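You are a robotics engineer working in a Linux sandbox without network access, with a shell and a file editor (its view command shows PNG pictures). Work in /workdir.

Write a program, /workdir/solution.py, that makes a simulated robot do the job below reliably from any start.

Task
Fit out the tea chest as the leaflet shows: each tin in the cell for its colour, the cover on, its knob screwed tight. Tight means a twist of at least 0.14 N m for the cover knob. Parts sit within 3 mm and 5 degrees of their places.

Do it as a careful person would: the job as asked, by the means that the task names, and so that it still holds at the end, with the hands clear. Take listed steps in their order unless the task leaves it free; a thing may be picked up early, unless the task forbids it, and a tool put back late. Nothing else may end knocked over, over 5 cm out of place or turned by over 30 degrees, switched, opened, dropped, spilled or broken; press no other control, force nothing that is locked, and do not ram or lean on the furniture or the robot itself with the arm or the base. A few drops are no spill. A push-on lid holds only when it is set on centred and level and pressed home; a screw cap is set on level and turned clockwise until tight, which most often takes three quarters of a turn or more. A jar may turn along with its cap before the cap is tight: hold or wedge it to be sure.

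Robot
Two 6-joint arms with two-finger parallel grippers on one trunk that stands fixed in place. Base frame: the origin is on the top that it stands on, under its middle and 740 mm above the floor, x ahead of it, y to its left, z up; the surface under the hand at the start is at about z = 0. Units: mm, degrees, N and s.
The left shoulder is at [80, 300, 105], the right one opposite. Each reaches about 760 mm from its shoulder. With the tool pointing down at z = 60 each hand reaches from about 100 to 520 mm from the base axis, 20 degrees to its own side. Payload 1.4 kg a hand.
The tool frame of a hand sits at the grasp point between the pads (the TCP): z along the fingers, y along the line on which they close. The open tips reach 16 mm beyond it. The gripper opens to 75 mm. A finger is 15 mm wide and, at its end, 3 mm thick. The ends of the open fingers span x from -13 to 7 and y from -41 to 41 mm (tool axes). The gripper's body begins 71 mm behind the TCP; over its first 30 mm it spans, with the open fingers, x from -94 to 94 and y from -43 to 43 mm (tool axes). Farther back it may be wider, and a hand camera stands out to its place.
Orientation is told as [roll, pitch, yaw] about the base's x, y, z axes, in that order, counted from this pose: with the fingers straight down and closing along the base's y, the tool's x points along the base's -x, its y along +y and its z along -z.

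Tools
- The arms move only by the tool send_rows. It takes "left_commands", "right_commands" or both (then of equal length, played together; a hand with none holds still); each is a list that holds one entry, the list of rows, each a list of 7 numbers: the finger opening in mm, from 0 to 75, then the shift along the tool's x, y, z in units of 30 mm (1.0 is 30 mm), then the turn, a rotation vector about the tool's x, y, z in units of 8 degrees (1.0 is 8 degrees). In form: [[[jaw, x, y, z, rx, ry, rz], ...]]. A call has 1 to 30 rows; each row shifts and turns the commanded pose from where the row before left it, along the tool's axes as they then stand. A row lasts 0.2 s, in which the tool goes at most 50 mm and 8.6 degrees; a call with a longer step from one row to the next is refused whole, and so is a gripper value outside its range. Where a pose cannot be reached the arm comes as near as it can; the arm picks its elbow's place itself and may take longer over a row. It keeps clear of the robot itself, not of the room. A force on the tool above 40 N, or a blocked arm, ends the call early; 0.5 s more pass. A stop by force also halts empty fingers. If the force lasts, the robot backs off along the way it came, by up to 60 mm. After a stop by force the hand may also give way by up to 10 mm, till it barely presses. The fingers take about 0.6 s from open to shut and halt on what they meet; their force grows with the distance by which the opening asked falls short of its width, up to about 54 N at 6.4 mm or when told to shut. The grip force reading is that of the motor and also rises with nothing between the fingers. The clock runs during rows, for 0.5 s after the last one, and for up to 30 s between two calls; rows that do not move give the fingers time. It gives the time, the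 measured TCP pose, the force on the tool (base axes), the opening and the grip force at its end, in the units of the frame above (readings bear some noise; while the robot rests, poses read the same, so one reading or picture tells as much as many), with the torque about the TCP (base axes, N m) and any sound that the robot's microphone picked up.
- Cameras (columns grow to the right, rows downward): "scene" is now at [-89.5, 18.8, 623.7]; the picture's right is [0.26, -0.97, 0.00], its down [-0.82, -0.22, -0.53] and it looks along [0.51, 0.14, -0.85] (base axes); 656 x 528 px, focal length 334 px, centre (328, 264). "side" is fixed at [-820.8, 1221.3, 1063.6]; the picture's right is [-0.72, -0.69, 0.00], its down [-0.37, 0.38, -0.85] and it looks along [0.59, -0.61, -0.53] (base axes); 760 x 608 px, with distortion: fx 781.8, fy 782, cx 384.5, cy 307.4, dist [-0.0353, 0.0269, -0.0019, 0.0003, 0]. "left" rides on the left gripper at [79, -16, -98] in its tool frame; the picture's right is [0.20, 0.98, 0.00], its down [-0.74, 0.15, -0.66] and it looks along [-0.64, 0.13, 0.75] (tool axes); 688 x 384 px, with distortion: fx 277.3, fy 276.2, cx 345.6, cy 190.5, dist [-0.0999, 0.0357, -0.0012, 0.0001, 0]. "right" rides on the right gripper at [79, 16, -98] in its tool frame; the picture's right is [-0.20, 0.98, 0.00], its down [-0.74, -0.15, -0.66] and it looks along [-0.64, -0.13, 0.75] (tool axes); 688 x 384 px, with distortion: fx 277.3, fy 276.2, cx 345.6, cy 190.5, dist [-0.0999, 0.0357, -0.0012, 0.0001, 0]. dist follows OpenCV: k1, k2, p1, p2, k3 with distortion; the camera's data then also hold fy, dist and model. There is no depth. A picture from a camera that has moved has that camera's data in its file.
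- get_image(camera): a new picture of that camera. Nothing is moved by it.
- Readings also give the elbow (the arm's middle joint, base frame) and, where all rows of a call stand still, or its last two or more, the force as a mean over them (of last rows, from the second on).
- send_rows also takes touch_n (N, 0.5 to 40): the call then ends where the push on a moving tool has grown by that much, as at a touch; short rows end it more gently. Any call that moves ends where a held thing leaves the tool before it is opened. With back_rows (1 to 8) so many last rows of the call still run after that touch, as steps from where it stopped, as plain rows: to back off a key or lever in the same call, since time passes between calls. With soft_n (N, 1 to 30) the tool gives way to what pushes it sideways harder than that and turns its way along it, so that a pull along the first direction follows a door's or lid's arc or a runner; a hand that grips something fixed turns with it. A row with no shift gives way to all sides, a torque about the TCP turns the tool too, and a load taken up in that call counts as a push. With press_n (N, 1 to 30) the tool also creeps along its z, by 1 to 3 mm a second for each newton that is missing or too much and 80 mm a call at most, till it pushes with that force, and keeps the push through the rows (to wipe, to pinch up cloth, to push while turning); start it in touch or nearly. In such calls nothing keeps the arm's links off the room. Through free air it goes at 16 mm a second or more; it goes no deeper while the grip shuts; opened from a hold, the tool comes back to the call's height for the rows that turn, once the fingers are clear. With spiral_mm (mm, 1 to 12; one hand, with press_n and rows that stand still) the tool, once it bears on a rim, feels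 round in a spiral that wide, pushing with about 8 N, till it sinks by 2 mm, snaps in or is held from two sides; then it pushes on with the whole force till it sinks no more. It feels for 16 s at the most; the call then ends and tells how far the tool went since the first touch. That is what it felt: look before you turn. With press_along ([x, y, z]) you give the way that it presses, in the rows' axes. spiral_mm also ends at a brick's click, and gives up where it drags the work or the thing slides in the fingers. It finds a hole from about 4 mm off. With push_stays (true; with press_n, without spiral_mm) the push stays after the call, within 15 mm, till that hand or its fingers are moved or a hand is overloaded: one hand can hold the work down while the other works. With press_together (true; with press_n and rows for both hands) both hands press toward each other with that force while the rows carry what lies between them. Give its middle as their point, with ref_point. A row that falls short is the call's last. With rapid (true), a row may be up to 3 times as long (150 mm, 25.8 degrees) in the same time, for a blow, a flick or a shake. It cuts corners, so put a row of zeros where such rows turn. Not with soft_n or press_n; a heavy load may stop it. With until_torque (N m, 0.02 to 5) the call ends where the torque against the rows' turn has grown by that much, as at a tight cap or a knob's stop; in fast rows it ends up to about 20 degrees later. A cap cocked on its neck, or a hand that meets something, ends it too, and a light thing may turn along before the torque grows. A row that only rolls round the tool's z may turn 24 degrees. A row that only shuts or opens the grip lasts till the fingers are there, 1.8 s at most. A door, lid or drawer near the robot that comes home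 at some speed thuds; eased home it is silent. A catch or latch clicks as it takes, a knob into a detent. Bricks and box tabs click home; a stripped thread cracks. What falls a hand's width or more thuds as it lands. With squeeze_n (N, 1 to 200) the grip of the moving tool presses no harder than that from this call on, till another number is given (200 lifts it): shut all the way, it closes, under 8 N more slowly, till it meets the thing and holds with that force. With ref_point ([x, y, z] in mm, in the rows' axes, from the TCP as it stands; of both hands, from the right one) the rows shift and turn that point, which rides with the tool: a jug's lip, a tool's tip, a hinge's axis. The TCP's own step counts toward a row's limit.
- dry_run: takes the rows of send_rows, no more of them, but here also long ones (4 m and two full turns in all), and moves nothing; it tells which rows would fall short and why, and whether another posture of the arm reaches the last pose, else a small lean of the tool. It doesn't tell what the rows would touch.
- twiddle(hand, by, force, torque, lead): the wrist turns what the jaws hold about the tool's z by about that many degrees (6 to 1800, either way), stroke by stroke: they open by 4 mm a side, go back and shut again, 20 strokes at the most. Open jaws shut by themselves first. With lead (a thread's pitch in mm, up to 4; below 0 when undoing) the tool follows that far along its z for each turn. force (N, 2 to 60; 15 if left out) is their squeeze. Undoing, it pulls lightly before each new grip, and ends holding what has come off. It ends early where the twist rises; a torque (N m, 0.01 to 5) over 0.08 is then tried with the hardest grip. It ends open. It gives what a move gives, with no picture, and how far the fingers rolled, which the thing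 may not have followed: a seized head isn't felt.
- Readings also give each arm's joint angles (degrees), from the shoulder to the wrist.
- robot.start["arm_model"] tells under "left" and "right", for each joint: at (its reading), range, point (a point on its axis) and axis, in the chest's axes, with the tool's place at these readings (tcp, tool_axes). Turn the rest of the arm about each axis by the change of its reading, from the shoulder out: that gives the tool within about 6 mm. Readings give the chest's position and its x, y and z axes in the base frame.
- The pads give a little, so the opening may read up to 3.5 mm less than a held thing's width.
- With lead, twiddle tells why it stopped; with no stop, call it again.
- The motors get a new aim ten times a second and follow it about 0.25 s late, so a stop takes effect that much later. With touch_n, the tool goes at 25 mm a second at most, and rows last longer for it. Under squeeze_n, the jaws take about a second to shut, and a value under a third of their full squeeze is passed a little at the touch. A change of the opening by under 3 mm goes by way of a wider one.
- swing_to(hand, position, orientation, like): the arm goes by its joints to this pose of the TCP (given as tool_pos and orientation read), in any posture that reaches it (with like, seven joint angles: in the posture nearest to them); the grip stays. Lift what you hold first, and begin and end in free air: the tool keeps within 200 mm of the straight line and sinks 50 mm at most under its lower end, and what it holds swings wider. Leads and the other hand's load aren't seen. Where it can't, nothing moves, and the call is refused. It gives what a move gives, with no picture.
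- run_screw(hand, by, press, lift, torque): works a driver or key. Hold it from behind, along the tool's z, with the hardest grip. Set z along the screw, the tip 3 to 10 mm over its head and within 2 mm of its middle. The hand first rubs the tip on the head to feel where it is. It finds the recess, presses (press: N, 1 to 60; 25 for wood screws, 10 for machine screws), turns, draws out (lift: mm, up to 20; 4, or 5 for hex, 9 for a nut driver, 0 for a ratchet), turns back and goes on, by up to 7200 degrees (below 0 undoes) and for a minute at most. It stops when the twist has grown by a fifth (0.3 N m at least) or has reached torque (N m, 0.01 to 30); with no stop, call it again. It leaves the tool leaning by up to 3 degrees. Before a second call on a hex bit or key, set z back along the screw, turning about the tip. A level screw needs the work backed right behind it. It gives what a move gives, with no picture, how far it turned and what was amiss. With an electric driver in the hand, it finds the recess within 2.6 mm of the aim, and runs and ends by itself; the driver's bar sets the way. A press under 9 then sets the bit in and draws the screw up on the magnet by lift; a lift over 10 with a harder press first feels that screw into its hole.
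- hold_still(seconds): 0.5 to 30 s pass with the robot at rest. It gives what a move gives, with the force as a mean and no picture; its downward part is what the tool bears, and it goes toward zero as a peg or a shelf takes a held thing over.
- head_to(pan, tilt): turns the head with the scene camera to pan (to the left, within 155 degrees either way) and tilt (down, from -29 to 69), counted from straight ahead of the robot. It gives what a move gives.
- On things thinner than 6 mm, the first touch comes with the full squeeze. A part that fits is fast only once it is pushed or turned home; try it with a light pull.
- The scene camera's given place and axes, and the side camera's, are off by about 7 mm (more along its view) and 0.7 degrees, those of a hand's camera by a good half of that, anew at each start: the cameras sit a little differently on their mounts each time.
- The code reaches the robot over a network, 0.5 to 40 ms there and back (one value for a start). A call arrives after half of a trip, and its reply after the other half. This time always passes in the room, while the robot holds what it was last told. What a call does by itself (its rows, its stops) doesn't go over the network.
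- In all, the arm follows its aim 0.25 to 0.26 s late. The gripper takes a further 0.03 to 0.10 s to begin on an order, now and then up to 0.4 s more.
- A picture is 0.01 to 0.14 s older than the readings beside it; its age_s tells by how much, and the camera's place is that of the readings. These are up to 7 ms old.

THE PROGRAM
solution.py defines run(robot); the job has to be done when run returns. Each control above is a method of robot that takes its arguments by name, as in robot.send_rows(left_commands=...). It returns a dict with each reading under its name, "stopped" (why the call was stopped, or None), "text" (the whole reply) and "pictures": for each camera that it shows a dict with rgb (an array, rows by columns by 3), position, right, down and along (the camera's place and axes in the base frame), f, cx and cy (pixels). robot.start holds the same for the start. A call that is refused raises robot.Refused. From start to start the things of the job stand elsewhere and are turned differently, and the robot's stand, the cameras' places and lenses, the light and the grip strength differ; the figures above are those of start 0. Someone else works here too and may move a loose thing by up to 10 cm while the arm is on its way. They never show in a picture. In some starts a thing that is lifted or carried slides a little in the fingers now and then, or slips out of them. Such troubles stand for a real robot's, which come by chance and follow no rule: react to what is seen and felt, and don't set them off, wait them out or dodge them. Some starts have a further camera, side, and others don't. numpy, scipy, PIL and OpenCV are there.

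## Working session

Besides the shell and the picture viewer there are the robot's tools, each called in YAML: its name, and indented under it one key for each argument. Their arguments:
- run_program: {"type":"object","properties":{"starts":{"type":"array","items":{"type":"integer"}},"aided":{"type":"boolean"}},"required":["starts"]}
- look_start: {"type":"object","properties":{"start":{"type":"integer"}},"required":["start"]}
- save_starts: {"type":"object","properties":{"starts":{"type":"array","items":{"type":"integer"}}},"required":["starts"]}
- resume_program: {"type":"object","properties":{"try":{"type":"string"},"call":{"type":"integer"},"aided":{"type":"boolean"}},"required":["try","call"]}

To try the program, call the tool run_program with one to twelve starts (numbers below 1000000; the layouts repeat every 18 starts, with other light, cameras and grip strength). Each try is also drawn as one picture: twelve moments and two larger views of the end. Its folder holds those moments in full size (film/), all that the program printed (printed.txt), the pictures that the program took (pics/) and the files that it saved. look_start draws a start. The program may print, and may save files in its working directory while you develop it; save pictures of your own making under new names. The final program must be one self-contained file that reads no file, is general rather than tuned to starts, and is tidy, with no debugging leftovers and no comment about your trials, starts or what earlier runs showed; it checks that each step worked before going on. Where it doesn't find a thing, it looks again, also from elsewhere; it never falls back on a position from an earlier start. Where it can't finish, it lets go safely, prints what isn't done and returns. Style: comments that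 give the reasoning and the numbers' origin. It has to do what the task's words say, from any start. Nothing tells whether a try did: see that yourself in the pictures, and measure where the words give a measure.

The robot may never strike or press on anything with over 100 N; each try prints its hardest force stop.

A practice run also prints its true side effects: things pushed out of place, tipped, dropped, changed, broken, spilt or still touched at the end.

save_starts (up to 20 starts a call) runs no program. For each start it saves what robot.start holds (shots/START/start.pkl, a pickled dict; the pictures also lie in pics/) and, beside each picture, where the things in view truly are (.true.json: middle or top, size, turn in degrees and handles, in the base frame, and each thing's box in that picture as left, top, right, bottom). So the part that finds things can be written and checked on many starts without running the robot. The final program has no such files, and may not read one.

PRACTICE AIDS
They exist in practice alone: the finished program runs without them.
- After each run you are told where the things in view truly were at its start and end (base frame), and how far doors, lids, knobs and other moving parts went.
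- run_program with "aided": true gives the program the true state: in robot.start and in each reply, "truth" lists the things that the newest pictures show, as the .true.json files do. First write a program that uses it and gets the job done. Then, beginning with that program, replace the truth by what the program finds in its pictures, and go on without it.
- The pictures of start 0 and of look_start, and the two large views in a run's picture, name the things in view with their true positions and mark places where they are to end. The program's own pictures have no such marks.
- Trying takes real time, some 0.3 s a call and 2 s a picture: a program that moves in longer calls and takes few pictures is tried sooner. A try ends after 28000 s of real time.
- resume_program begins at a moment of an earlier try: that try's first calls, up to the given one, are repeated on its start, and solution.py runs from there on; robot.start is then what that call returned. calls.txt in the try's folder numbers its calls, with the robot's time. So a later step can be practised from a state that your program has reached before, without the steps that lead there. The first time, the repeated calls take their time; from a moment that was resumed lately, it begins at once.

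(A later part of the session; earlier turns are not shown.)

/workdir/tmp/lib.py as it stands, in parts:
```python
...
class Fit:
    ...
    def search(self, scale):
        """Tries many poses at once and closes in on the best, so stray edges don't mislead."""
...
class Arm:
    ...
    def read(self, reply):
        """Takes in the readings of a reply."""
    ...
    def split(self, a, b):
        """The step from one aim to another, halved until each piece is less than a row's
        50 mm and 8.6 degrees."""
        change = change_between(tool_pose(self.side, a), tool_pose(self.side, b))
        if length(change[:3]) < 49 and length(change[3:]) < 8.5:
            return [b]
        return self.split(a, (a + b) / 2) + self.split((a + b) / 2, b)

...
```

```bash
cd /workdir && cat src/90_job*
```

```text
# ---------------------------------------------------------------- the job


class Job(Fitting):
    """The leaflet's steps: each one is checked, and done anew if it went wrong."""

    # ------------------------------------------------------------ checking

    def place_of(self, part):
        """The pose that a part should have once it is put in; for the knob, part way down its thread."""
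        return raised(self.seat(), 4) if part is self.knob else self.chest.pose @ part.home

    def confirm(self, part, views):
        """Checks, in some views or else from further places, that a part sits where it should.
        Grooves, cells and walls leave it either within 3 mm of that or far off."""
        for view in itertools.chain(views, self.close_views(carry(self.place_of(part), part.probes.mean(0)))):
            if part is self.knob or self.refit_chest(view):
                part.pose = home = part.twin_like(self.place_of(part), part.pose)
                if self.refit(part, view, [2, 2, 2, 1, 1, 1]) and part.is_near(part.pose, home, 5, 4):
                    return
                note('confirm', part.name, False, change_between(home, part.pose))  #DEV
        raise Missing(part)

    def has_arrived(self, part):
        """Whether a part that was last known close over its place sits in it."""
        if part.pose is None or length((part.place - self.place_of(part)[:3, 3])[:2]) > 20:
            return False
        with contextlib.suppress(Missing):
            self.confirm(part, [])
            return True
        return False

    def wants_centring(self, part, sigma):
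        """A tin in a corner of its cell can be more than the allowed 3 mm off. If it is measured
        within two sigmas of that, it is put in anew, provided that the fingers can get at it."""
        return (part in self.tins and length((part.place - self.place_of(part)[:3, 3])[:2]) > 3 - 2 * sigma
                and bool(self.options(part, part.pose, part.ABOVE)))

    def measure_tins(self):
        """From over the cover's stud, the tins hide nearly all of the chest. So they are
        measured in it once more, from the side, and their lids then stand in for it."""
        chest, places = self.chest, collections.defaultdict(list)
        for view in self.close_views(chest.place + 60 * Z, distances=(200, 280)):
            if self.refit_chest(view):
                for tin in self.tins:
                    chest.single_out(tin)
                    self.refit(tin, view, [1.5, 1.5, 0.6, 0.5, 0.5, 0.01])
                    places[tin].append(carry(inverse(chest.pose), tin.place))
                    tin.pose = chest.pose @ frame(np.median(places[tin], 0))
                    chest.take_in(tin)

    def check_tins(self):
        """A tin may have been nudged while its neighbours went in."""
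        self.measure_tins()
        for _ in range(3):
            strays = 0
            for tin in self.tins:
                self.chest.single_out(tin)
                if self.wants_centring(tin, 0.3):  # the sigma of three pictures together
                    strays += 1
                    self.persist(functools.partial(self.bring, tin), tin)
                self.chest.take_in(tin)
            if not strays:
                break
            self.measure_tins()

    # ------------------------------------------------------------ recovering

    def back_out(self):
        """Gets the hands out of whatever they were at. Nothing on the worktop is over 140 mm high."""
        for arm in self.arms:
            if not arm.load and arm.jaw == 0:
                arm.set_jaw(min(arm.opening + 10, OPEN), squeeze_n=200)
            if arm.tool[2, 3] < 140:
                with contextlib.suppress(Setback):
                    arm.move([arm.lifted(arm.joints, height) for height in (15, 30, 45)], 50)

    def recover(self, part, doubtful):
        """After a setback: puts back a load that keeps failing, and looks again for what is in doubt."""
        arm = self.holder
        load = arm and arm.load
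        self.back_out()
        checkpoint(self, 'recover')  #DEV
        self.fumbles += 1
        if self.holder and (self.fumbles > 2 or load is not part or not self.refit_load(arm, self.hand_view(arm))):
            self.put_back(arm)
        for thing in (self.chest, *self.parts):
            is_lost = thing.pose is None and thing in (self.chest, part)
            if (is_lost or thing in (doubtful, load)) and not (self.holder and thing is load):
                if not (thing is part and self.has_arrived(part)):
                    self.find_again(thing)

    def persist(self, step, part):
        """Does a step, and after each setback looks again and begins it anew, ten times at most."""
        self.mishaps, self.sought = [], []
        setback = Missing(part) if part.pose is None else None
        for _ in range(10):
            self.attempt = None
            try:
                if setback:
                    self.recover(part, setback.thing)
                return step()
            except Setback as latest:
                note('SETBACK', latest, truth(part.name))  #DEV
                print("Setback in the step for the %s: %s." % (part.name, latest))
                # A thing that goes missing once says nothing against the way that was tried.
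                if self.attempt and (setback or not latest.thing):
                    self.mishaps.append(self.attempt)
                setback = latest
                if self.vain_searches > 1:  # it may have rolled off the worktop
                    break
        raise setback

    # ------------------------------------------------------------ the steps

    def bring(self, part):
        """Brings a part to its place, in as many moves as that takes."""
        put = {Divider: self.insert_divider, Tin: self.lower_tin, Cover: self.lower_cover,
               Knob: self.lower_knob}[type(part)]
        views = []
        for moves in range(8):
            if views or not self.holder and part.is_near(part.pose, self.place_of(part), 7, 6):
                self.confirm(part, views)
                if moves > 3 or not self.wants_centring(part, 0.5):  # the sigma of one picture
                    return
                note('CENTRE', part.name)  #DEV
                views = []
            move = self.plan(part, [self.options(part, self.place_of(part), part.ABOVE)])
            if move.cost > 35 and not self.holder and self.make_room(part):  # thrice the usual cost
                continue
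            if move.cost == np.inf:
                raise Setback("no hold brings the %s to its place" % part.name, part)
            if not self.holder:
                self.take(part, move)
                checkpoint(self, 'held ' + part.name)  #DEV
            if move.is_last:
                put(move.arm, move.goal)
                views = [self.hand_view(move.arm)]
            else:
                self.set_down(move.arm, move.goal)
        raise Setback("the %s doesn't come into a hold that takes it to its place" % part.name)

    def fasten_knob(self):
        """Screws the knob tight, and first sets it on again if it has come off."""
        if not self.knob.is_near(self.knob.pose, self.place_of(self.knob), 7, 6) or self.holder:
            self.bring(self.knob)
        self.screw_knob()

    def fit(self, part):
        """Does the leaflet's step for one part."""
        if part is self.cover:
            self.check_tins()
        self.persist(functools.partial(self.bring, part), part)
        if part is self.knob:
            checkpoint(self, 'on stud')  #DEV
            self.persist(self.fasten_knob, part)
        elif part is not self.cover:
            self.chest.take_in(part)
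        self.done.append(part)
        checkpoint(self, part.name)  #DEV

    def finish(self):
        """Puts back what is still in a hand, and takes the hands out of the way."""
        for _ in range(3):
            with contextlib.suppress(Setback, self.robot.Refused):
                self.back_out()
                if self.holder:
                    self.put_back(self.holder)
                for arm in self.arms:
                    self.rest(arm)
                return


def run(robot):
    """Does the job, or as much of it as can be done, and says what is left."""
    job = Job(robot)
    try:
        job.survey()
        for part in job.parts:
            job.fit(part)
    except (Setback, robot.Refused) as trouble:
        left = [part.name for part in job.parts if part not in job.done]
        print("Gave up: %s. Not done: %s." % (trouble, ", ".join(left)))
    job.finish()
```

```bash
cd /workdir && cat src/80_fitting*
```

```text
# ---------------------------------------------------------------- putting parts in


class Fitting(Handling):
    """How each kind of part goes into its place. Heights count from the part's place."""

    def home_of(self, part, model):
        """The part's place in the chest, turned as nearly like a model pose as it may be."""
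        return part.twin_like(self.chest.pose @ part.home, model)

    def seat(self):
        """The knob's pose when it is screwed down."""
        return self.cover.pose @ inverse(self.cover.home) @ self.knob.home

    def measure(self, arm):
        """Measures the load and the chest in one picture, so that the camera's error cancels."""
        if not self.refit_chest(self.measure_load(arm)):
            raise Missing(self.chest)

    # ------------------------------------------------------------ dividers

    def insert_divider(self, arm, home):
        """The grooves leave 0.6 mm a side, less than the arm can be aimed. So the near end is
        dipped inside the chest and rubbed along the wall until it snaps into its groove;
        then the far end is swung about it until that drops in too. The rim is at a height
        of 40, and the grooves are 3.5 mm deep."""
        divider = arm.load
        corner = np.array([divider.half, 0, -divider.HALF_HEIGHT])
        corners = np.array([corner, corner * [-1, 1, 1]])

        def aim(along, aside, height, far_aside, far_height):
            """The tool's pose that puts the two lower corners so far from their places."""
            turn = spin(np.degrees([0, far_height - height, aside - far_aside]) / (2 * divider.half))
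            return home @ frame(corner + [along, aside, height], turn) @ frame(-corner) @ inverse(arm.grip)

        def offsets():
            """How far the near and the far corner are from their places: along, aside, up."""
            return carry(inverse(home) @ divider.pose, corners) - corners

        self.travel(arm, arm.reach(aim(-14, 0, 58, 0, 82)))
        arm.glide(aim(-14, 0, 48, 0, 70))
        self.measure(arm)
        home = self.home_of(divider, home)
        arm.settle(aim(-12, 0, 44, 0, 66), carry(arm.grip, corner), 2.0)
        arm.settle(aim(-10, 0, 31, 0, 54), carry(arm.grip, corner), 1.0)
        arm.push([aim(4, 0, 31, 0, 54)], 4)
        # Once in the groove, the near end stops following the rubbing. Friction alone can hold
        # it against a slight rubbing, so then it must also be where the picture has the groove.
        for width, forward in ((4, 5), (7, 7), (10, 9)):
            ends = []
            for side in (width, -width, width):
                arm.push([aim(forward, side, 31, side, 54)], 4)
                ends.append(offsets()[0, 1])
            note('   rub', np.array(ends), offsets().round(1).ravel())  #DEV
            groove = np.mean(ends[1:])
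            if abs(ends[2] - ends[1]) < 3 and (offsets()[0, 0] > -3 and abs(groove) < 1.6 or width == 10):
                break
        else:
            raise Setback("the %s doesn't find its groove" % divider.name)
        for width in (4, 8, 12):
            arm.push([aim(forward, groove, 31, groove, 44)], 3)
            for side, height in ((0, 34), (width, 30), (-width, 28), (width, 26), (0, 24)):
                arm.push([aim(forward, groove, 31, groove + side, height)], 4)
            note('   swing', offsets().round(1).ravel())  #DEV
            if offsets()[1, 2] < 33.5:
                break
        else:
            raise Setback("the far end of the %s doesn't find its groove" % divider.name)
        far = offsets()[1, 1]
        for height in (20, 10, 0, -8):
            arm.push([aim(0, groove, height, far, height)], 3)
        for depth in (-8, -14, -20):  # if it sticks, it is joggled under a push of 4 to 10 N
            if offsets()[:, 2].max() > 3:
                arm.push([aim(along, groove + side, depth, far + side, depth - 8)
                          for along, side in ((6, 0), (0, 6), (-6, 0), (0, -6), (0, 0))], 2)
        note('   down', offsets().round(1).ravel())  #DEV
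        if offsets()[:, 2].max() > 4:
            raise Setback("the %s doesn't go all the way down" % divider.name)
        self.let_go(arm, divider.LOOSE, 40)

    # ------------------------------------------------------------ tins

    def lower_tin(self, arm, home):
        """A cell leaves 2 mm a side; its edges are at a height of 38 to 40."""
        tin = arm.load
        # The tin comes in from the side that is away from its neighbours, which stand higher.
        ways = [home[:3, 3] - carry(self.chest.pose, other.home[:3, 3]) for other in self.tins if other in self.done]
        away = sum((unit(way) for way in ways if length(way) < 1.25 * PITCH), np.zeros(3))
        self.travel(arm, arm.reach(frame(12 * away + (tin.ABOVE + 4) * Z) @ home @ inverse(arm.grip)))
        arm.glide(raised(home @ inverse(arm.grip), tin.ABOVE))
        self.measure(arm)
        tool, foot = self.home_of(tin, home) @ inverse(arm.grip), carry(arm.grip, -35 * Z)

        def miss():
            return carry(arm.tool, foot) - carry(tool, foot)

        arm.settle(raised(tool, 44), foot, 0.9)
        arm.push([raised(tool, 26)], 4)
        # If it has come down on an edge, it is slid about on that in a spiral until it drops in.
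        for offsets in np.split(np.linspace(4, 12, 24)[:, None] * circle(24, 0, 3 * 360), 8):
            note('   tin', miss())  #DEV
            if miss()[2] < 32.5:
                break
            arm.push([frame(offset - miss() * [0.7, 0.7, 0]) @ raised(tool, 27) for offset in offsets], 3)
        else:
            raise Setback("the %s doesn't go into its cell" % tin.name)
        # It is centred just over the floor, and set down so lightly that it doesn't skid.
        for _ in range(3):
            arm.settle(raised(tool, 3), foot, 0.6, 30)
            arm.push([raised(tool, -0.7)], 3)
            note('   tin', miss())  #DEV
            if length(miss()[:2]) < 1.3:
                break
        self.let_go(arm, tin.LOOSE, 32)

    # ------------------------------------------------------------ cover

    def lower_cover(self, arm, home):
        """The cover has 2 mm a side around the walls, whose top is at a height of 40. It hangs
        by its stud, where it can turn in the fingers, so it is measured anew for each try."""
        cover = arm.load
        self.travel(arm, arm.reach(raised(home @ inverse(arm.grip), cover.ABOVE)))
        self.measure(arm)
        arm.settle(raised(self.home_of(cover, home) @ inverse(arm.grip), 76), arm.grip[:3, 3], 3)  # over the tins
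        for _ in range(6):
            arm.glide(raised(self.home_of(cover, home) @ inverse(arm.grip), 50), 40)
            self.measure(arm)
            home = self.home_of(cover, home)
            tool = home @ inverse(arm.grip)
            arm.settle(raised(tool, 44), arm.grip[:3, 3], 0.6)
            arm.push([raised(tool, 28)], 6)
            note('   cover', change_between(home, cover.pose), arm.force)  #DEV
            if change_between(home, cover.pose)[2] < 33:
                break
        else:
            raise Setback("the cover doesn't go over the chest")
        arm.push([raised(tool, -12)], 8)
        note('   cover', change_between(home, cover.pose), arm.force)  #DEV
        if change_between(home, cover.pose)[2] > 5:
            raise Setback("the cover doesn't go all the way down")
        self.let_go(arm, cover.LOOSE, 32)

    # ------------------------------------------------------------ knob

    def lower_knob(self, arm, home):
        """Sets the knob on the stud and gives it a first turn, so that it stays there. On its
        thread it stops at a height of 6, on the stud's tip at more than 11."""
        knob = arm.load
        self.travel(arm, arm.reach(raised(home @ inverse(arm.grip), knob.ABOVE)))
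        for _ in range(4):
            view = self.measure_load(arm)
            self.cover.pose = self.chest.pose @ self.cover.home
            self.refit(self.cover, view, [2, 2, 0.4, 0.4, 0.4, 1])
            home = knob.twin_like(self.seat(), home)
            tool = home @ inverse(arm.grip)
            arm.settle(raised(tool, 17), carry(arm.grip, -16 * Z), 0.6)
            arm.push([raised(tool, 10), raised(tool, -2)], 4)
            miss = change_between(home, knob.pose)
            note('   knob', miss, arm.force)  #DEV
            if miss[2] < 9.5 and length(miss[:2]) < 3.5:
                break
            arm.glide(raised(tool, knob.ABOVE - 8))
        else:
            raise Setback("the knob doesn't go over the stud")
        arm.push(self.stroke(arm, raised(home, 2), inverse(arm.grip), 0), 2)
        self.let_go(arm, knob.LOOSE, 25)

    def stroke(self, arm, axle, grasp, back=80):
        """The tool's poses, 8 degrees apart, for as long a clockwise turn about the stud as the
        arm can make, beginning up to so many degrees back."""
        obstacles = self.obstacles(arm, self.knob)

        def is_free(tool):
            joints = arm.calibration.joints(tool)
            return (min(leeway(joints), leeway(arm.calibration.joints(raised(tool, 30)))) > 2
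                    and arm.clearances([joints], obstacles, self.knob.LOOSE)[0] > 3)

        def sweep(yaws):
            return list(itertools.takewhile(is_free, (axle @ frame(axes=spin(yaw * Z)) @ grasp for yaw in yaws)))

        return sweep(range(8, back + 1, 8))[::-1] + [axle @ grasp] + sweep(range(-8, -81, -8))

    def sight_knob(self, arm):
        """Measures the knob on its stud. Gives its height, or None if it can't be made out."""
        self.knob.pose = raised(self.seat(), 3)
        if self.refit(self.knob, self.hand_view(arm), [2.5, 2.5, 3, 1, 1, 1]):
            note('KNOB', self.knob.place - self.seat()[:3, 3])  #DEV
            return self.knob.place[2] - self.seat()[2, 3]
        return None

    def wind(self, arm, tools):
        """Turns the knob through one stroke. Gives the twist against a clockwise turn, in N m."""
        now = np.argmin([length(change_between(tool, arm.tool)[3:]) for tool in tools])
        arm.move([arm.reach(tool) for tool in tools[now::-1]], 200)
        arm.anchor()
        arm.set_jaw(0, squeeze_n=20)  # the pads then slip round a seated knob, and the thread is safe
        arm.push(tools[1:], 1)
        twist = arm.moment[2]
        note('   stroke', twist, arm.opening, change_between(tools[-1], arm.tool))  #DEV
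        if arm.is_empty:
            raise Missing(self.knob)
        arm.set_jaw(self.knob.LOOSE, squeeze_n=200)
        return twist

    def tighten(self, arm, axle, grasp):
        """Turns the knob in small steps with the full grip. True if it holds against that.
        Friction adds up to 0.1 N m to the reading, so 0.14 are sure from a steady 0.24 on.
        Mostly it soon reads 0.4, where it is left, lest the chest turn on the board."""
        arm.move([arm.reach(tool) for tool in self.stroke(arm, axle, grasp, 0)[::-1]], 200)
        arm.settle(axle @ grasp, 0 * Z, 1.5)
        arm.set_jaw(0)
        twists = []
        for yaw in np.arange(-1.5, -30, -1.5):
            arm.push([axle @ frame(axes=spin(yaw * Z)) @ grasp], 2)
            twists.append(arm.moment[2])
            if twists[-1] > 0.4 or len(twists) > 4 and max(twists) < 0.17:
                break
        note('   tighten', np.array(twists))  #DEV
        arm.relax()
        arm.set_jaw(self.knob.LOOSE)
        return twists[-1] > 0.4 or np.median(twists) > 0.24

    def screw_knob(self):
        """Runs the knob down its six turns of thread, and then tightens it."""
        knob, middle = self.knob, self.seat()[:3, 3] + 2 * Z
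        arm = min(self.arms, key=lambda one: length(middle - carry(one.calibration.foot(), shoulder(one.side))))
        axle = frame(middle, spin(heading(shoulder(arm.side) - middle) * Z))
        grasp = max((hold(7 * Z, 6 * Z, tilt) for tilt in range(0, 31, 5)),
                    key=lambda one: len(self.stroke(arm, axle, one)))
        arm.jaw = knob.WIDE
        self.travel(arm, arm.reach(raised(axle @ grasp, 30)))
        self.sight_knob(arm)
        axle[:2, 3] = knob.place[:2]
        tools = self.stroke(arm, axle, grasp)
        if len(tools) < 4:
            raise Setback("the %s arm has no room to turn the knob" % arm.name)
        arm.glide(axle @ grasp)
        step = 8 * (len(tools) - 1)
        for turned in range(step, 9 * 360, step):
            if (self.wind(arm, tools) > 0.15 or turned > 6 * 360) and self.tighten(arm, axle, grasp):
                break
        else:
            raise Setback("the knob doesn't get tight")
        arm.glide(raised(axle @ grasp, 30), 50)
        height = self.sight_knob(arm)
        if height is None:
            raise Missing(knob)
        if height > 3.5:  # it has jammed at the thread's start; a turn back frees it
            arm.glide(axle @ grasp)
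            for _ in range(0, 360, step):
                self.wind(arm, tools[::-1])
            raise Setback("the knob jams before it is down")
```

```bash
cd /workdir && sed -n '1,/^class Chest/p' src/40_things* | head -150; sed -n '/^class Turned/,/^class Cover/p' src/40_things*
```

```text
# ---------------------------------------------------------------- the things
# Sizes are the parts' own, measured in calibrated pictures. A colour is given as ranges of
# hue, saturation and value in a balanced picture, in which the worktop has the value 0.65.

BOARD_TOP = 8.0  # of the board that the chest stands on
FLOOR = 10.0     # of the chest, over its foot
PITCH = 56.0     # from cell to cell


def within(values, low, high, soft):
    """1 inside a range, fading to 0 over a soft border."""
    return np.clip(1 + np.minimum(values - low, high - values) / soft, 0, 1)


def colour_match(hsv, colour):
    """From 0 to 1, how well pixels fit a colour. The borders are soft, as light and cameras vary."""
    hues, saturations, values = colour
    match = within(hsv[..., 1], *saturations, 0.12) * within(np.log(hsv[..., 2] + 1e-3), *np.log(values), 0.35)
    if hues:
        off = (hsv[..., 0] - np.mean(hues) + 180) % 360 - 180
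        match = match * within(np.abs(off), 0, np.ptp(hues) / 2, 3 + np.ptp(hues) / 4)
    return match.astype(np.float32)


def hold(point, pad, tilt, yaw=0):
    """The tool's pose in a part's axes: a point of the pads lies on a point of the part, and
    the hand comes from above, leaning toward its camera's side by the tilt."""
    return frame(point, spin(yaw * Z) @ spin(tilt * Y) @ spin(180 * X)) @ frame(-np.array(pad))


class Thing:
    """Something with a pose (None while that is unknown), a shape and a look.

    A part of the kit also has: home, its pose in the chest's axes when it is put in; holds,
    the tool's poses in its own axes by which it can be carried; LOOSE and WIDE, openings that
    clear it by about 6 and 12 mm a side; ABOVE, the height over its home at which it
    is about 10 mm clear of what it goes into or over; and its WEIGHT.
    """

    solids = ()
    colour = None
    probes = None   # points that should show in that colour
    distinct = 0.7  # how firmly an outline must have another colour outside
    DOUBT = np.array([3, 3, 1, 0.7, 0.7, 2])  # of a pose that a search gives
    ENOUGH = 0.45   # the merit from which a fit is believed
    SURE = 0.62     # and from which no other way of resting is tried
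    HELD_DOUBT = np.array([2.5, 0.4, 2.5, 0.3, 2.5, 0.2])  # of its pose between the pads
    TILES = 8       # how many patches of the worktop a search tests
    footprint = np.zeros((1, 3))  # seen from above, none of it is over 30 mm from one of these
    margin = 0.0    # room to keep free around it
    last_seen = None  # where it was before it went missing

    def __init__(self, name, pose=None, solids=None):
        self.name, self.pose = name, pose
        if solids:
            self.solids = solids

    @property
    def opaque(self):
        """The solids that hide what is behind them."""
        return self.solids

    @property
    def place(self):
        return self.pose[:3, 3]

    def distance(self, points):
        local = carry(inverse(self.pose), points)
        return np.min([solid.distance(local) for solid in self.solids], 0) - self.margin

    def hides(self, eye, points, grow):
        back = inverse(self.pose)
        eye, points = carry(back, eye), carry(back, points)
        return np.any([solid.hides(eye, points, grow) for solid in self.opaque
                       if solid.distance(eye) > 10], 0)  # a camera doesn't see its own housing

    def skin(self):
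        return np.vstack([solid.skin() for solid in self.solids])

    def clashes(self, pose, other):
        """Whether, at a pose, this thing would take up room that another one fills."""
        twin = Thing(self.name, pose, self.solids)
        return min(other.distance(carry(pose, self.core())).min(),
                   twin.distance(carry(other.pose, other.core())).min()) < 12

    def core(self):
        """Points well inside, for where a pose is only roughly known."""
        return np.vstack([Solid(solid.middle, np.maximum(solid.half - 16, 0.1), solid.is_round).skin(10)
                          for solid in self.solids])

    def marks(self, eye):
        """Its edges and lines as they show to an eye, which is given in its own axes."""
        return np.vstack([box_marks(solid, eye) for solid in self.solids])

    def facing_marks(self, eye):
        """The marks that the thing itself doesn't hide from an eye."""
        rows = self.marks(eye)
        for solid in self.opaque:
            rows = rows[~solid.hides(eye, rows[:, :3], -0.4)]
        return rows

    def likeness(self, view, colour=None):
        """For each pixel, how much it looks like this thing, from 0 to 1."""
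        colour = colour or self.colour
        if colour not in view.matches:
            view.matches[colour] = colour_match(view.hsv, colour)
        return view.matches[colour]

    def probe(self, view, points):
        return sample(self.likeness(view), view.project(points))

    def rests(self):
        """The upright poses at the origin in which it is looked for."""
        return []

    def stances(self):
        """The poses at the origin in which it may be set down for a while."""
        return []

    def upsets(self):
        """The poses in which it can rest at the origin, other than upright."""
        return []

    def leanings(self):
        """The attitudes that it may have when it has fallen on or against something."""
        return []

    def variants(self, pose, ground):
        """What a rough pose over a point of the ground may stand for: guesses for a close
        fit, each with its doubt and a handicap."""
        return [(pose, self.DOUBT, 0)]

    def frailty(self, hold):
        """What a hold adds to the awkwardness of a move by being less sure than the others."""
        return 0

    def openings(self, hold):
        """The least and the greatest opening with which a hold is taken or left."""
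        return self.LOOSE, self.WIDE

    def twins(self, pose):
        """The poses in which it would fill the same room."""
        return [pose, nudged(pose, [0, 0, 0, 0, 0, 180])]

    def twin_like(self, pose, model):
        return min(self.twins(pose), key=lambda twin: length(change_between(model, twin)[3:]))

    def turn_between(self, a, b):
        return length(change_between(a, self.twin_like(b, a))[3:])

class Turned(Thing):
    """A round thing. Its origin is its middle; z points to its top."""

    profile = ()  # (radius, z) from foot to top
    DOUBT = np.array([3, 3, 2, 5, 5, 0.01])  # it may lean on the board's edge
    HELD_DOUBT = np.array([2.5, 1.5, 2.5, 2.5, 2.5, 0.2])  # the pads touch it in two spots only

    def skin(self):
        return np.vstack([radius * circle(12) + z * Z for radius, z in self.profile])

    def resting(self, slant, yaw):
        """Its pose on level ground at the origin."""
        angle = math.radians(slant)
        height = (np.array(self.profile) @ [math.sin(angle), -math.cos(angle)]).max()
        return frame(height * Z, spin(yaw * Z) @ spin(slant * Y))

    def rests(self):
        return [self.resting(0, 0)]

    def stances(self):
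        return self.rests()

    def upsets(self):
        return [self.resting(90, yaw) for yaw in range(0, 360, 24)] + [self.resting(180, 0)]

    def leanings(self):
        return [frame(axes=spin(yaw * Z) @ spin(slant * Y))
                for slant, count in zip(range(0, 181, 30), (1, 6, 10, 12, 10, 6, 1))
                for yaw in np.arange(count) * 360 / count]

    def variants(self, pose, ground):
        """One view tells little of its slant and height, so it is taken to rest on level
        ground unless it fits much better otherwise. It may also be the other way round."""
        variants = []
        for way, handicap in ((pose, 0), (pose @ frame(axes=spin(180 * Y)), 0.14)):
            variants.append((way, self.DOUBT, handicap + 0.08))
            slant = 90 * round(angle_between(way[:3, 2], Z) / 90)
            level = frame(ground) @ self.resting(slant, heading(way[:3, 2]))
            if self.is_near(level, way, 14, 25):
                doubt = np.array([[3, 3, 1.2], [0.6, 0.6, 5]]) @ np.abs(level[:3, :3])
                variants.append((level, doubt.ravel(), handicap))
        return variants

    def twins(self, pose):
        level = self.twin_like(pose, frame(axes=spin(heading(pose[:3, 2]) * Z)))
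        return [nudged(level, [0, 0, 0, 0, 0, yaw]) for yaw in range(0, 360, 10)]

    def twin_like(self, pose, model):
        axis = pose[:3, 2]
        x = unit(np.cross(model[:3, 1], axis) + 1e-6)
        return frame(pose[:3, 3], np.array([x, np.cross(axis, x), axis]).T)

    def turn_between(self, a, b):
        return angle_between(a[:3, 2], b[:3, 2])


class Tin(Turned):
    """48 mm across and 70 mm high, in its tea's colour."""

    solids = (Solid((0, 0, 0), (24, 24, 35), is_round=True),)
    opaque = (Solid((0, 0, 0), (23.5, 23.5, 34), is_round=True),)
    profile = ((22.6, -35), (23.9, -33.7), (23.9, 33.8), (22.7, 35))
    probes = np.vstack([16 * circle(3, z, z + 360) + z * Z for z in (-27, 0, 27)])
    WIDE, LOOSE = 70.0, 55.0
    ABOVE, WEIGHT = 50.0, 0.7
    RING = 19.5  # the radius of the line printed on its lid

    def __init__(self, tea):
        super().__init__(tea + " tin")
        self.colour, self.cell = TEAS[tea], list(TEAS).index(tea)
        self.home = frame(Chest.DOTS[self.cell] + 35 * Z)
        if tea == "jasmine":
            self.distinct = 0.0  # white on white
        if self.colour[0] is None:
            self.TILES = 200  # black and white are everywhere

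    def holds(self):
        """By its top, the tips 18 mm down the 30 that stand proud of the chest. A lying tin
        can also be taken by its middle or its foot, or, where its sides are hemmed in, by its ends."""
        sideways = [(26, 70), (26, 90), (0, 60), (0, 75), (0, 90), (0, 105), (0, 120), (0, 130),
                    *[(-27, tilt) for tilt in (90, 105, 120, 130, 140, 160, 180)]]
        return ([hold((33 - abs(tilt) / 6) * Z, -2 * X, tilt) for tilt in range(-55, 60, 5)]
                + [hold((36.5 - tilt / 6) * Z, -6 * X, tilt) for tilt in range(0, 50, 5)]
                + [hold(height * Z, 5 * Z, sense * tilt) for height, tilt in sideways for sense in (1, -1)]
                + [hold(31 * end * Z, 11 * Z, sense * (90 - end * slant))
                   for slant in range(15, 41, 5) for end in (1, -1) for sense in (1, -1)]
                + [frame(axes=spin(90 * sense * X)) @ hold(5 * Z, 5 * Z, 0) for sense in (1, -1)])

    def frailty(self, hold):
        if hold[2, 2] < -0.68:  # by its top, where a shallow hold is only for want of room
            return 1.0 * (hold[0, 3] > 3)
        # Between its ends the pads have no room to spare, and on its rim they have little of it.
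        return 10 * (abs(hold[2, 1]) > 0.7) + 6 * (abs(hold[2, 3]) > 33.5)

    def openings(self, hold):
        return (OPEN, OPEN) if abs(hold[2, 1]) > 0.7 else (self.LOOSE, self.WIDE)

    def marks(self, eye):
        """Its outline, the gold band, and the ring printed on its lid, unless that is seen edge-on."""
        ring = ring_marks(35 * Z, self.RING, LINE, 30 * (angle_between(eye - 35 * Z, Z) < 70))
        return np.vstack([turned_marks(self.profile, eye, 3.5), ring_marks(20.8 * Z, 23.9, LINE, 44), ring])


class Knob(Turned):
    """A wooden head on a stem with the thread inside. Its home is on the cover's brass plate."""

    solids = (Solid((0, 0, 7), (15, 15, 9), is_round=True), Solid((0, 0, -9), (9, 9, 7), is_round=True))
    opaque = (Solid((0, 0, 7.5), (15, 15, 3.5), is_round=True),)
    profile = ((8.9, -16), (9.3, -4.2), (14.9, 1.8), (14.9, 12.8), (10.4, 16))
    colour = ((16, 32), (0.25, 0.75), (0.08, 0.7))
    probes = np.vstack([10 * circle(5) + 8 * Z, -8 * Z])
    SURE = 1.0  # it looks much alike either way up, so all ways are tried
    WIDE, LOOSE = 56.0, 44.0
    ABOVE, WEIGHT = 30.0, 0.1
    home = frame((FLOOR + 82.6 + 16) * Z)

    def holds(self):
        """By its head, or by its stem if that points up."""
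        return ([hold(7 * Z, 9 * Z, tilt) for tilt in (*range(-60, 61, 5), -105, -90, -75, 75, 90, 105)]
                + [hold(-10 * Z, (1, 0, 11), tilt) for tilt in range(120, 241, 5)])

    def openings(self, hold):
        less = 14 * (hold[2, 3] < -10)  # for the stem, which is about that much thinner than the head
        return self.LOOSE - less, self.WIDE - less

    def marks(self, eye):
        return turned_marks(self.profile, eye, 2.0)


class Cover(Thing):
```

```bash
cd /workdir && grep -n "SETBACK" runs/042_start152/printed.txt | cut -c1-250; n=$(grep -m1 SETBACK runs/042_start152/printed.txt | sed 's/^\[\([0-9]*\).*/\1/'); ./rg 042_start152 $((n-35)) $((n+90)) 200 | head -90
```

```text
[5 6] chest [335.12 -76.13 9.33] 0.972027972027972 1.0
[9 12] sight right [1.83 -10.85 -10.64 -0.98 1.5 0.47] 260 0.96
[9 12] fingers 75.0 [-5.74 -1.91 4.01 -0.03 -0.03 -0.11] 63 0.97 [0.15 0.16 0.47 0.15 0.21 0.37]
[13 17] sight right [-2.47 -2.9 -4.23 -0.13 -0.24 -0.27] 255 0.97
[13 17] fingers 75.0 [-5.64 -2.07 4.09 -0.17 0.1 -0.42] 57 0.88 [0.17 0.17 0.46 0.15 0.22 0.39]
[17 21] sight right [-0.01 -0.4 -1.89 -0.27 0.04 -0.09] 276 1.00
[17 21] fingers 75.0 [-5.71 -1.93 4.13 -0.09 0.12 -0.16] 56 0.86 [0.18 0.18 0.45 0.15 0.23 0.39]
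[21 25] sight right [1. -1.21 -1.32 -0.12 -0.07 0.08] 224 1.00
[21 25] fingers 75.0 [-5.73 -1.95 4.1 -0.01 0.11 -0.19] 47 0.72 [0.25 0.21 0.49 0.16 0.27 0.43]
[25 29] sight right [-0.03 0.46 -0.55 0.12 -0.13 -0.16] 214 0.88
[25 29] fingers 75.0 [-5.76 -2.01 4.33 -0.07 0.02 -0.31] 62 0.95 [0.15 0.17 0.46 0.15 0.22 0.38]
[29 36] sight right [0.07 -0. -0.09 -0.18 -0.22 -0.11] 224 0.97
[29 36] fingers 75.0 [-5.8 -1.74 4.07 0.04 0.04 0.09] 65 1.00 [0.14 0.16 0.47 0.14 0.22 0.36]
[33 40] sight right [0.84 0.44 -0.67 0.17 0.31 0.03] 209 1.00
[33 40] fingers 75.0 [-5.74 -1.8 4.15 -0.04 0.03 -0.04] 60 0.92 [0.15 0.16 0.45 0.15 0.22 0.36]
[37 44] sight right [-0.07 0.33 -0.02 -0.05 0.2 0.05] 261 1.00
[37 44] fingers 75.0 [-5.79 -1.76 4.07 0.08 0.06 0.11] 65 1.00 [0.14 0.16 0.47 0.14 0.22 0.36]
[41 48] sight right [0.12 -0.68 0.24 -0.16 0.16 -0.08] 270 0.95
[41 48] fingers 75.0 [-5.8 -1.76 4.06 0.1 0.1 0.12] 64 0.98 [0.14 0.16 0.47 0.15 0.22 0.36]
[45 52] sight right [-0.06 0.85 0.69 0.16 0.04 0.1 ] 197 0.98
[45 52] fingers 75.0 [-5.78 -1.87 4.2 -0.01 0.03 -0.1 ] 63 0.97 [0.15 0.16 0.47 0.15 0.22 0.36]
[45 52] calibrated right [0.36 -0.17 -0.37 -1.11 -0. 1.07 -4.36 5.23 -0.14 0.2 -0.34 0.16 1.03 -1.87 -7.14 0.01 -0.12 -0. 0.05 0.09 0.18 0.87] misses [0.77 0.7 0.79 0.73 0.82 0.64 0.82 0.42 0.99 1.07]
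[51 62] sight left [-11.46 -3.07 -6.98 0.43 4.08 -0.42] 256 0.97
[51 62] fingers 75.0 [-4.91 -3.43 -0.74 -0.38 0.55 -0.05] 50 0.77 [0.16 0.2 0.46 0.17 0.23 0.42]
[55 67] sight left [4.75 -2.16 7.17 -0.19 2.34 -0.67] 306 0.98
[55 67] fingers 75.0 [-4.5 -3.64 -2.06 0.02 0.3 0.31] 62 0.95 [0.13 0.17 0.41 0.13 0.21 0.35]
[59 71] sight left [5.19 -0.15 2.44 -0.19 2.01 0.16] 285 0.99
[59 71] fingers 75.0 [-4.39 -3.58 -2.11 -0.04 0.45 0.34] 62 0.95 [0.12 0.16 0.42 0.13 0.21 0.34]
[63 75] sight left [0.67 1.08 1.52 -0.03 0.25 0.14] 270 0.97
[63 75] fingers 75.0 [-4.56 -3.74 -1.94 -0.07 0.27 0.08] 59 0.91 [0.15 0.18 0.44 0.14 0.21 0.38]
[68 81] sight left [1.29 0. 0.87 -0.17 -0.27 0.09] 230 0.95
[68 81] fingers 75.0 [-4.42 -3.67 -2.12 0. 0.33 0.28] 61 0.94 [0.13 0.16 0.42 0.14 0.21 0.34]
[73 85] sight left [0.31 -0.59 -0.07 0.12 -0.51 -0.01] 224 0.94
[73 85] fingers 75.0 [-4.27 -3.57 -2.15 -0. 0.55 0.41] 58 0.89 [0.14 0.17 0.42 0.14 0.2 0.37]
[77 89] sight left [0.13 -0.47 0.48 0.05 -0.04 -0.02] 245 0.98
[77 89] fingers 75.0 [-4.46 -3.69 -2.08 -0.03 0.36 0.18] 65 1.00 [0.12 0.16 0.41 0.13 0.2 0.34]
[81 96] sight left [0.78 -0.53 0.52 -0.16 -0.14 0.09] 252 0.98
[81 96] fingers 75.0 [-4.45 -3.63 -1.88 0.05 0.35 0.28] 55 0.85 [0.13 0.17 0.42 0.16 0.25 0.37]
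[85 100] sight left [-0.03 0.23 -0.46 -0.07 0.14 0.08] 284 0.98
[85 100] fingers 75.0 [-4.39 -3.6 -2.01 0.03 0.42 0.33] 60 0.92 [0.15 0.17 0.43 0.13 0.23 0.35]
[89 105] sight left [0.96 -0. 0.18 0. 0.01 0.03] 265 0.98
[89 105] fingers 75.0 [-9.63 -5.56 5.45 0.04 0.61 -0.28] 36 0.55 [0.2 0.21 0.51 0.25 0.35 0.43]
[89 105] calibrated left [-0.14 0.65 -0.62 -1.31 1.52 -1.09 -13.22 2.58 -1.61 -0.06 -1.21 0.06 4.29 -4.84 -0.84 -0.43 0.12 -0.19 0.05 0.04 0.21 0.73] misses [1.32 0.9 0.58 1.18 0.64 1.23 0.3 0.55 0.52
```

```bash
cd /workdir && cat rg; ./rg 042_start152 300 900 200 | grep -n "SETBACK" | cut -c1-200; ./rg 042_start152 300 900 190 | awk '/plan mint/{f=1} f{print; c++} c>60{exit}'
```

```text
#!/bin/bash
# rg RUN from to [width]
awk -F'[][ ]' -v a=$2 -v b=$3 '$2>=a && $2<=b' /workdir/runs/$1/log.txt | sed 's/  */ /g; s/\[ /[/g' | cut -c1-${4:-200}
97:[466 650] SETBACK the right arm doesn't come to its aim [([366.0, -167.0, 63.0], -6.0, 8)]
115:[500 690] SETBACK the right arm doesn't come to its aim [([364.0, -168.0, 64.0], -19.0, 9)]
132:[529 725] SETBACK the right arm doesn't come to its aim [([364.0, -169.0, 64.0], -17.0, 9)]
[411 541] plan mint tin 22 23.3 right (array([184., -572., 24.]), array([-0.98, -0.21, 0. ])) tilt 90 [5. 0. 0.] [-44. 39. 74. 67. 91. 45.] [-74. 10. 116. 55. 90. 94.]
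[416 577] refit mint tin [-2.4 -0.9 1. 0.5 -0.7 0. ] 90 merit 0.88 share 0.88 exposed 1.00 lines 8 [0.88 0.84 0.65 0.64]
[416 577] neighbours True ber 0.27 0.48
[417 578] settled 0 [-0.39 -1.38 0.04] [-0.17 -0.17 -0.14]
[418 580] at hold [0.4 1.2 -1. -0.1 -0.2 -0.2] 70.0
[419 582] gripped 46.8 [0. -0.3 0.6 0.1 0.1 0. ]
[420 583] CHECKPOINT held mint tin real 719 cpu 132 mem 378
[424 590] load mint tin [0.48 -0.1 0.38 0.34 1.56 -0. ] 63 0.90 True w 46.8
[424 590] neighbours True
[425 591] lower 52.7 [-0.21 0.14 -0.81]
[426 592] lower 40.8 [-0.28 -0.28 -0.61]
[427 593] lower 28.8 [-0.59 0.64 -1.11]
[428 594] lower 16.9 [-0.34 0.67 -0.47]
[429 595] lower 4.9 [-0.39 0.02 -0.49]
[430 596] lower -7.0 [-0.52 0.65 5.29]
[433 599] plan mint tin 45 15.4 right home tilt 45 [1. 0. 27.] [-87. 15. 116. 59. 46. -103.] [-3. 18. 114. 54. 45. 83.]
[438 610] refit mint tin [-0.4 -1. 0.5 0.7 -0.3 0. ] 116 merit 0.90 share 0.90 exposed 1.00 lines 15 [0.9 0.9 0.92 0.92]
[438 610] neighbours True
[439 612] settled 0 [-0.37 -1.25 0.15] [-0.11 0.1 -0.42]
[440 613] at hold [-1. 0.5 0.6 -0.3 -0.1 0.1] 62.5
[441 614] gripped 46.5 [0.3 0.2 0.4 0. 0.1 0.2]
[442 616] CHECKPOINT held mint tin real 752 cpu 135 mem 378
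[447 624] load mint tin [0.2 0.37 -1.29 1.06 -0.28 0.02] 41 0.64 True w 46.5
[447 624] load mint tin [5.76 0.86 -2.26 1.86 -9.73 -0.01] 49 0.78 True w 46.5
[447 624] load mint tin [-0.72 -0.38 -0.84 -0.16 1.24 -0. ] 48 0.72 True w 46.5
[447 624] chest [-0.22 -0.59 -0.61 -0.08 0.54 0.18] 183 0.88 [0.07 0.1 0.15 0.07 0.08 0.05]
[449 626] settled 1 [-0.53 0.21 -1.17] [-0.2 0.3 -0.09]
[450 628] tin [0.18 2.86 34.07]
[451 630] tin [0.81 5.04 33.29]
[452 632] tin [-3.08 -1.57 34.7 ]
[453 635] tin [1.33 5.29 33.64]
[454 637] tin [-4.84 3.79 34.25]
[455 639] tin [0.45 -3.4 34.86]
[456 642] tin [0.55 11.58 27.39]
[465 649] settled 7 [0.68 -7.5 -4.22] [-1.94 0.1 -0.27]
[466 650] SETBACK the right arm doesn't come to its aim [([366.0, -167.0, 63.0], -6.0, 8)]
[467 652] CHECKPOINT recover real 805 cpu 136 mem 378
[469 653] load mint tin [0.54 0.14 -0.63 0.34 -0.91 0. ] 47 0.68 True w 46.5
[469 653] load mint tin [0.77 0.4 -0.56 0.76 -1.28 0.01] 51 0.74 True w 46.5
[469 653] load mint tin [0.38 0.03 -1.09 0.22 -0.49 0. ] 49 0.73 True w 46.5
[469 653] plan mint tin 1 9.0 right home tilt 35 [0. 0. 30.] [0. 10. 106. 66. 52. 87.] [1. 4. 124. 44. 57. 104.]
[474 659] load mint tin [0.03 0.11 0.58 0.12 -0.25 0. ] 51 0.77 True w 46.5
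[474 659] load mint tin [-3.11 0.52 -0.32 0.88 5.45 -0.03] 48 0.79 True w 46.5
[474 659] chest [0.69 -0.55 -1.1 0. 0.53 -0.11] 189 0.86 [0.07 0.11 0.17 0.08 0.08 0.05]
[483 666] settled 7 [-1.07 1.63 -1.33] [0.24 0.02 0.19]
[484 667] tin [2.96 4.18 33.76]
[485 670] tin [0.85 4.94 33.73]
[486 672] tin [-1.06 -2.02 34.82]
[487 674] tin [3.01 5.38 33.71]
[488 676] tin [-2.08 1.7 34.31]
[489 679] tin [4.24 -3.62 34.98]
[490 681] tin [0.46 10.59 26.91]
[499 689] settled 7 [0.89 -8.46 -5.73] [-2.33 0.18 -0.62]
[500 690] SETBACK the right arm doesn't come to its aim [([364.0, -168.0, 64.0], -19.0, 9)]
[501 692] CHECKPOINT recover real 862 cpu 139 mem 378
[503 692] load mint tin [0.32 0.1 -0.72 0.19 -0.46 -0. ] 50 0.74 True w 46.5
[503 692] load mint tin [-6.84 -0.42 2.83 -0.79 12.32 0. ] 53 0.76 True w 46.5
[503 692] plan mint tin 1 9.1 right home tilt 34 [0. 0. 30.] [1. 1. 116. 55. 54. 104.] [1. 5. 122. 45. 57. 101.]
[508 698] load mint tin [-0.31 -0.16 0.85 -0.29 0.38 0. ] 54 0.79 True w 46.5
[508 698] load mint tin [-3.99 0.05 -0.17 0.19 7. -0.01] 45 0.74 True w 46.5
[508 698] chest [-0.2 -1.08 -1.18 -0.03 0.37 -0.07] 182 0.85 [0.07 0.11 0.18 0.09 0.08 0.05]
```

```bash
cd /workdir && cat > tmp/st.py <<'E'
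import glob,re,collections
for f in sorted(glob.glob('/workdir/runs/0[34][0-9]*/log.txt')):
    L=open(f).read().split('\n');G=collections.OrderedDict()
    for i,l in enumerate(L):
        m=re.match(r'\[(\d+) \d+\] load (.*?) \[(.*?)\] (\d+) ([\d.]+) (True|False)',l)
        if m: G.setdefault(int(m[1]),[]).append((m[2],[round(float(x),1) for x in m[3].split()],float(m[5]),m[6],i))
    for n,g in G.items():
        if len(g)>1 and 'tin' in g[0][0]:
            after=[l for l in L[g[-1][4]:g[-1][4]+12] if re.search(r'\]\s+tin \[',l)][:1]
            print(f.split('/')[-2],n,g[0][0][:5],*[(x[2],x[1][0],x[1][2],x[1][4]) for x in g[:3]],after and re.sub(' +',' ',after[0].split('tin')[1]))
E
python3 tmp/st.py | tail -80
```

```text
035_start49 433 lemon (0.58, -2.5, -0.8, 0.0) (0.39, -2.3, -20.2, -3.6) (0.57, -1.9, -0.1, 0.4)  [-0.35 -0.93 25. ]
035_start49 656 assam (0.78, -0.1, 0.3, 0.1) (0.76, -0.0, 0.3, 0.1) (0.79, -0.1, 0.2, 0.1)  [-0.1 -1.1 28.77]
035_start50 385 ginge (0.71, -0.3, 3.7, 2.5) (0.9, 1.7, 13.4, 3.5)  [-1. 0.33 27.16]
035_start50 517 jasmi (0.72, -0.6, 0.6, 0.1) (0.72, -0.6, 0.6, 0.1) (0.71, -0.6, 0.6, 0.1)  [-0.17 -1.3 23.94]
035_start51 365 ginge (0.61, -0.6, -1.3, -0.7) (0.68, 0.8, -1.5, -3.2) (0.65, -0.8, -1.5, -0.4)  [ 0.03 -0.45 26.71]
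035_start51 394 lemon (0.79, -0.6, 0.7, 0.3) (0.79, -0.6, 0.7, 0.3) (0.79, -0.6, 0.7, 0.3)  [-0.16 0.19 25.81]
035_start51 438 mint  (0.72, -0.4, -0.6, 0.7) (0.7, -0.3, -0.5, 0.5) (0.7, -0.4, -0.5, 0.7)  [ 0.33 0.16 28.4 ]
035_start51 494 jasmi (0.79, 0.1, 1.3, 1.5) (0.78, 0.6, 0.9, 0.6) (0.77, 0.3, 1.1, 1.1)  [ 0.02 -0.71 25.71]
035_start51 579 berry (0.72, -0.5, 0.2, 0.4) (0.74, -0.5, 0.2, 0.4) (0.73, -0.5, 0.2, 0.4)  [ 0.43 0.74 26.51]
035_start54 448 mint  (0.8, 0.3, 0.6, 0.2) (0.8, 0.3, 0.7, 0.2) (0.8, 0.3, 0.6, 0.2)  [ 0.27 0.4 25.66]
035_start55 323 break (0.79, -0.1, -0.0, -1.9) (0.78, -0.1, -0.1, -2.0) (0.79, -0.1, -0.0, -1.9)  [-0.61 0.61 26.89]
035_start55 538 berry (0.67, -0.4, 0.8, 0.4) (0.66, -0.3, 0.9, 0.4) (0.66, -0.3, 0.8, 0.4)  [ 0.03 -0.15 25.79]
036_start53 379 ginge (0.72, -0.0, 2.3, 1.2) (0.72, -0.0, 2.3, 1.2) (0.72, -0.1, 2.3, 1.2)  [-0.2 -0.58 23.7 ]
036_start58 600 assam (0.79, -0.3, 1.4, 0.6) (0.8, -0.3, 1.4, 0.6) (0.79, -0.3, 1.4, 0.5)  [-1.16 -0.04 26.33]
036_start62 388 ginge (0.32, 0.2, -4.8, 0.6) (0.41, 19.2, -13.8, 19.1) (0.33, -1.3, -3.2, 1.7) []
036_start62 394 ginge (0.32, 1.5, -2.3, 3.7) (0.39, 11.9, -5.3, 29.8) (0.25, 3.6, 0.6, 2.7) []
036_start62 459 ginge (0.8, -0.4, 0.4, 2.9) (0.46, -8.7, 9.1, 9.0) (0.84, -0.3, 0.3, 1.5) []
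036_start62 601 lemon (0.71, -0.0, 0.3, 3.5) (0.72, 0.1, 0.3, 3.7) (0.78, -1.6, -0.5, 1.1)  [-0.29 -0.15 27.65]
036_start62 651 mint  (0.69, 0.7, -3.1, -2.1) (0.85, 5.8, -3.1, -10.9)  [ 1.36 5.13 34.94]
036_start62 672 mint  (0.76, -0.2, -0.7, 0.4) (0.79, -0.6, -0.8, 1.0) (0.79, -0.3, -0.8, 0.4) []
036_start62 701 mint  (0.76, -1.7, 1.0, 2.8) (0.78, -6.6, 1.2, 11.5) (0.74, 0.2, -0.1, -0.5)  [ 0.53 4.42 30.93]
036_start62 813 earl  (0.8, 2.5, 1.0, 0.7) (0.8, 2.5, 1.0, 0.8) (0.78, 2.5, 0.9, 0.8)  [-1.25 -1.59 24.92]
036_start62 922 ginge (0.8, -1.0, 1.5, 0.5) (0.8, -1.0, 1.5, 0.5) (0.8, -1.0, 1.5, 0.4)  [-1.2 -0.32 24.65]
036_start70 684 assam (0.8, -0.2, -0.0, -0.1) (0.8, -0.2, -0.0, -0.1) (0.8, -0.2, -0.0, -0.1)  [ 0.18 0.94 24.14]
036_start74 408 lemon (0.75, 0.5, -0.4, 3.2) (0.75, 0.6, -0.4, 3.3) (0.71, -0.3, -0.9, 2.0)  [ 4.58 0.06 35.56]
038_start101 326 break (0.79, -0.8, 0.8, 0.4) (0.79, -0.8, 0.8, 0.4)  [-0.16 -0.8 24.77]
038_start101 571 assam (0.77, -0.1, 1.3, 0.3) (0.77, -0.1, 1.3, 0.3)  [-0.55 0.53 26.69]
038_start91 465 break (0.75, 1.9, 0.6, 0.1) (0.78, 1.9, 0.6, 0.1)  [ 0.78 -0.44 27.32]
038_start91 530 lemon (0.57, -0.8, -0.9, -0.3) (0.47, -0.7, -21.0, -2.6) (0.55, -0.7, -0.7, -0.2)  [ 0.38 -1.39 23.84]
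038_start91 702 berry (0.67, -0.6, 1.3, 0.8) (0.67, -0.6, 1.3, 0.8) (0.67, -0.6, 1.3, 0.8)  [-0.15 -0.19 25.13]
038_start91 731 assam (0.78, -0.2, -0.9, 0.1) (0.79, -0.3, -0.9, 0.1)  [-1.13 -0.69 24.02]
038_start92 473 jasmi (0.74, -0.5, -0.4, -0.6) (0.74, -0.5, -0.5, -0.6)  [-0.35 -0.1 25.09]
038_start92 507 earl  (0.41, 1.0, -1.3, 2.0) (0.83, -28.1, 1.2, 6.7)  [ 0.39 0.84 25.39]
038_start92 687 lemon (0.65, -0.6, 0.2, -0.0) (0.65, -0.6, 0.2, -0.0) (0.64, -0.6, 0.2, -0.0)  [-0.87 -0.17 25.35]
038_start95 547 assam (0.8, -0.2, 0.2, 0.1) (0.8, -0.2, 0.2, 0.1)  [ 0.23 0.25 26.51]
038_start98 454 mint  (0.75, 2.0, -3.4, -2.6) (0.74, 2.7, -3.2, -4.2)  [-0.64 1.93 28.18]
041_start146 500 jasmi (0.74, -0.2, -0.3, -0.1) (0.74, -0.2, -0.3, -0.1)  [-1.5 -0.95 25.41]
041_start148 523 assam (0.78, -0.5, 1.1, 0.3) (0.79, -0.5, 1.1, 0.3)  [ 0.84 -0.23 26.16]
041_start152 488 mint  (0.66, -0.7, 0.0, 1.0) (0.66, -0.1, -0.3, -0.0) (0.69, -0.7, 0.1, 1.0)  [-2.14 5.12 33.86]
041_start152 491 mint  (0.77, -2.8, -1.5, 4.7) (0.84, -1.1, -0.7, 1.9)  [-2.14 5.12 33.86]
041_start152 496 mint  (0.76, 0.0, 0.5, 0.2) (0.74, -7.8, 2.8, 14.2)  [-2.14 5.12 33.86]
041_start152 521 mint  (0.76, -0.2, -0.0, 0.2) (0.8, -9.1, 2.2, 16.3)  [ 1.85 2.51 36.01]
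041_start152 572 mint  (0.74, -0.6, -0.6, 0.7) (0.84, 0.9, 0.4, 3.6)  [-0.1 -0.1 26.42]
041_start158 490 jasmi (0.78, -0.6, -0.6, -0.0) (0.77, -0.6, -0.6, -0.1)  [-0.1 -0.69 24.47]
041_start158 522 earl  (0.76, -0.1, 0.9, 0.1) (0.76, -0.1, 0.9, 0.1)  [-0.59 0.81 26.07]
041_start158 558 berry (0.76, -0.9, 1.2, 0.3) (0.76, -0.9, 1.2, 0.3)  [-1.38 0.06 26.27]
042_start146 450 jasmi (0.77, -0.1, 0.7, -0.1) (0.77, -0.1, 0.7, -0.1)  [-1.26 1.01 25.68]
042_start149 574 assam (0.8, -0.3, 0.6, 0.3) (0.71, 2.6, 5.9, 2.0)  [-0.33 -0.27 25.54]
042_start152 447 mint  (0.64, 0.2, -1.3, -0.3) (0.78, 5.8, -2.3, -9.7) (0.72, -0.7, -0.8, 1.2)  [ 0.18 2.86 34.07]
042_start152 469 mint  (0.68, 0.5, -0.6, -0.9) (0.74, 0.8, -0.6, -1.3) (0.73, 0.4, -1.1, -0.5)  [ 2.96 4.18 33.76]
042_start152 474 mint  (0.77, 0.0, 0.6, -0.2) (0.79, -3.1, -0.3, 5.5)  [ 2.96 4.18 33.76]
042_start152 503 mint  (0.74, 0.3, -0.7, -0.5) (0.76, -6.8, 2.8, 12.3)  [ 1.5 2.73 33.88]
042_start152 508 mint  (0.79, -0.3, 0.8, 0.4) (0.74, -4.0, -0.2, 7.0)  [ 1.5 2.73 33.88]
042_start152 569 mint  (0.77, 0.1, -0.4, 2.1) (0.77, 0.0, -0.5, 2.1)  [-0.11 -0.45 25.32]
042_start177 385 ginge (0.67, -0.2, -0.5, -0.6) (0.66, -0.2, -0.4, -0.4) (0.69, -0.1, -0.5, -0.7)  [ 0.88 -0.48 26.91]
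042_start177 477 mint  (0.65, -0.7, -0.7, 0.3) (0.68, 4.9, -1.7, -9.1) (0.66, -0.4, -0.8, -0.2)  [ 1. 0.05 26.84]
042_start177 575 berry (0.72, -0.6, 1.2, 0.1) (0.72, -0.6, 1.3, 0.1)  [-0.1 -1.43 25.44]
```

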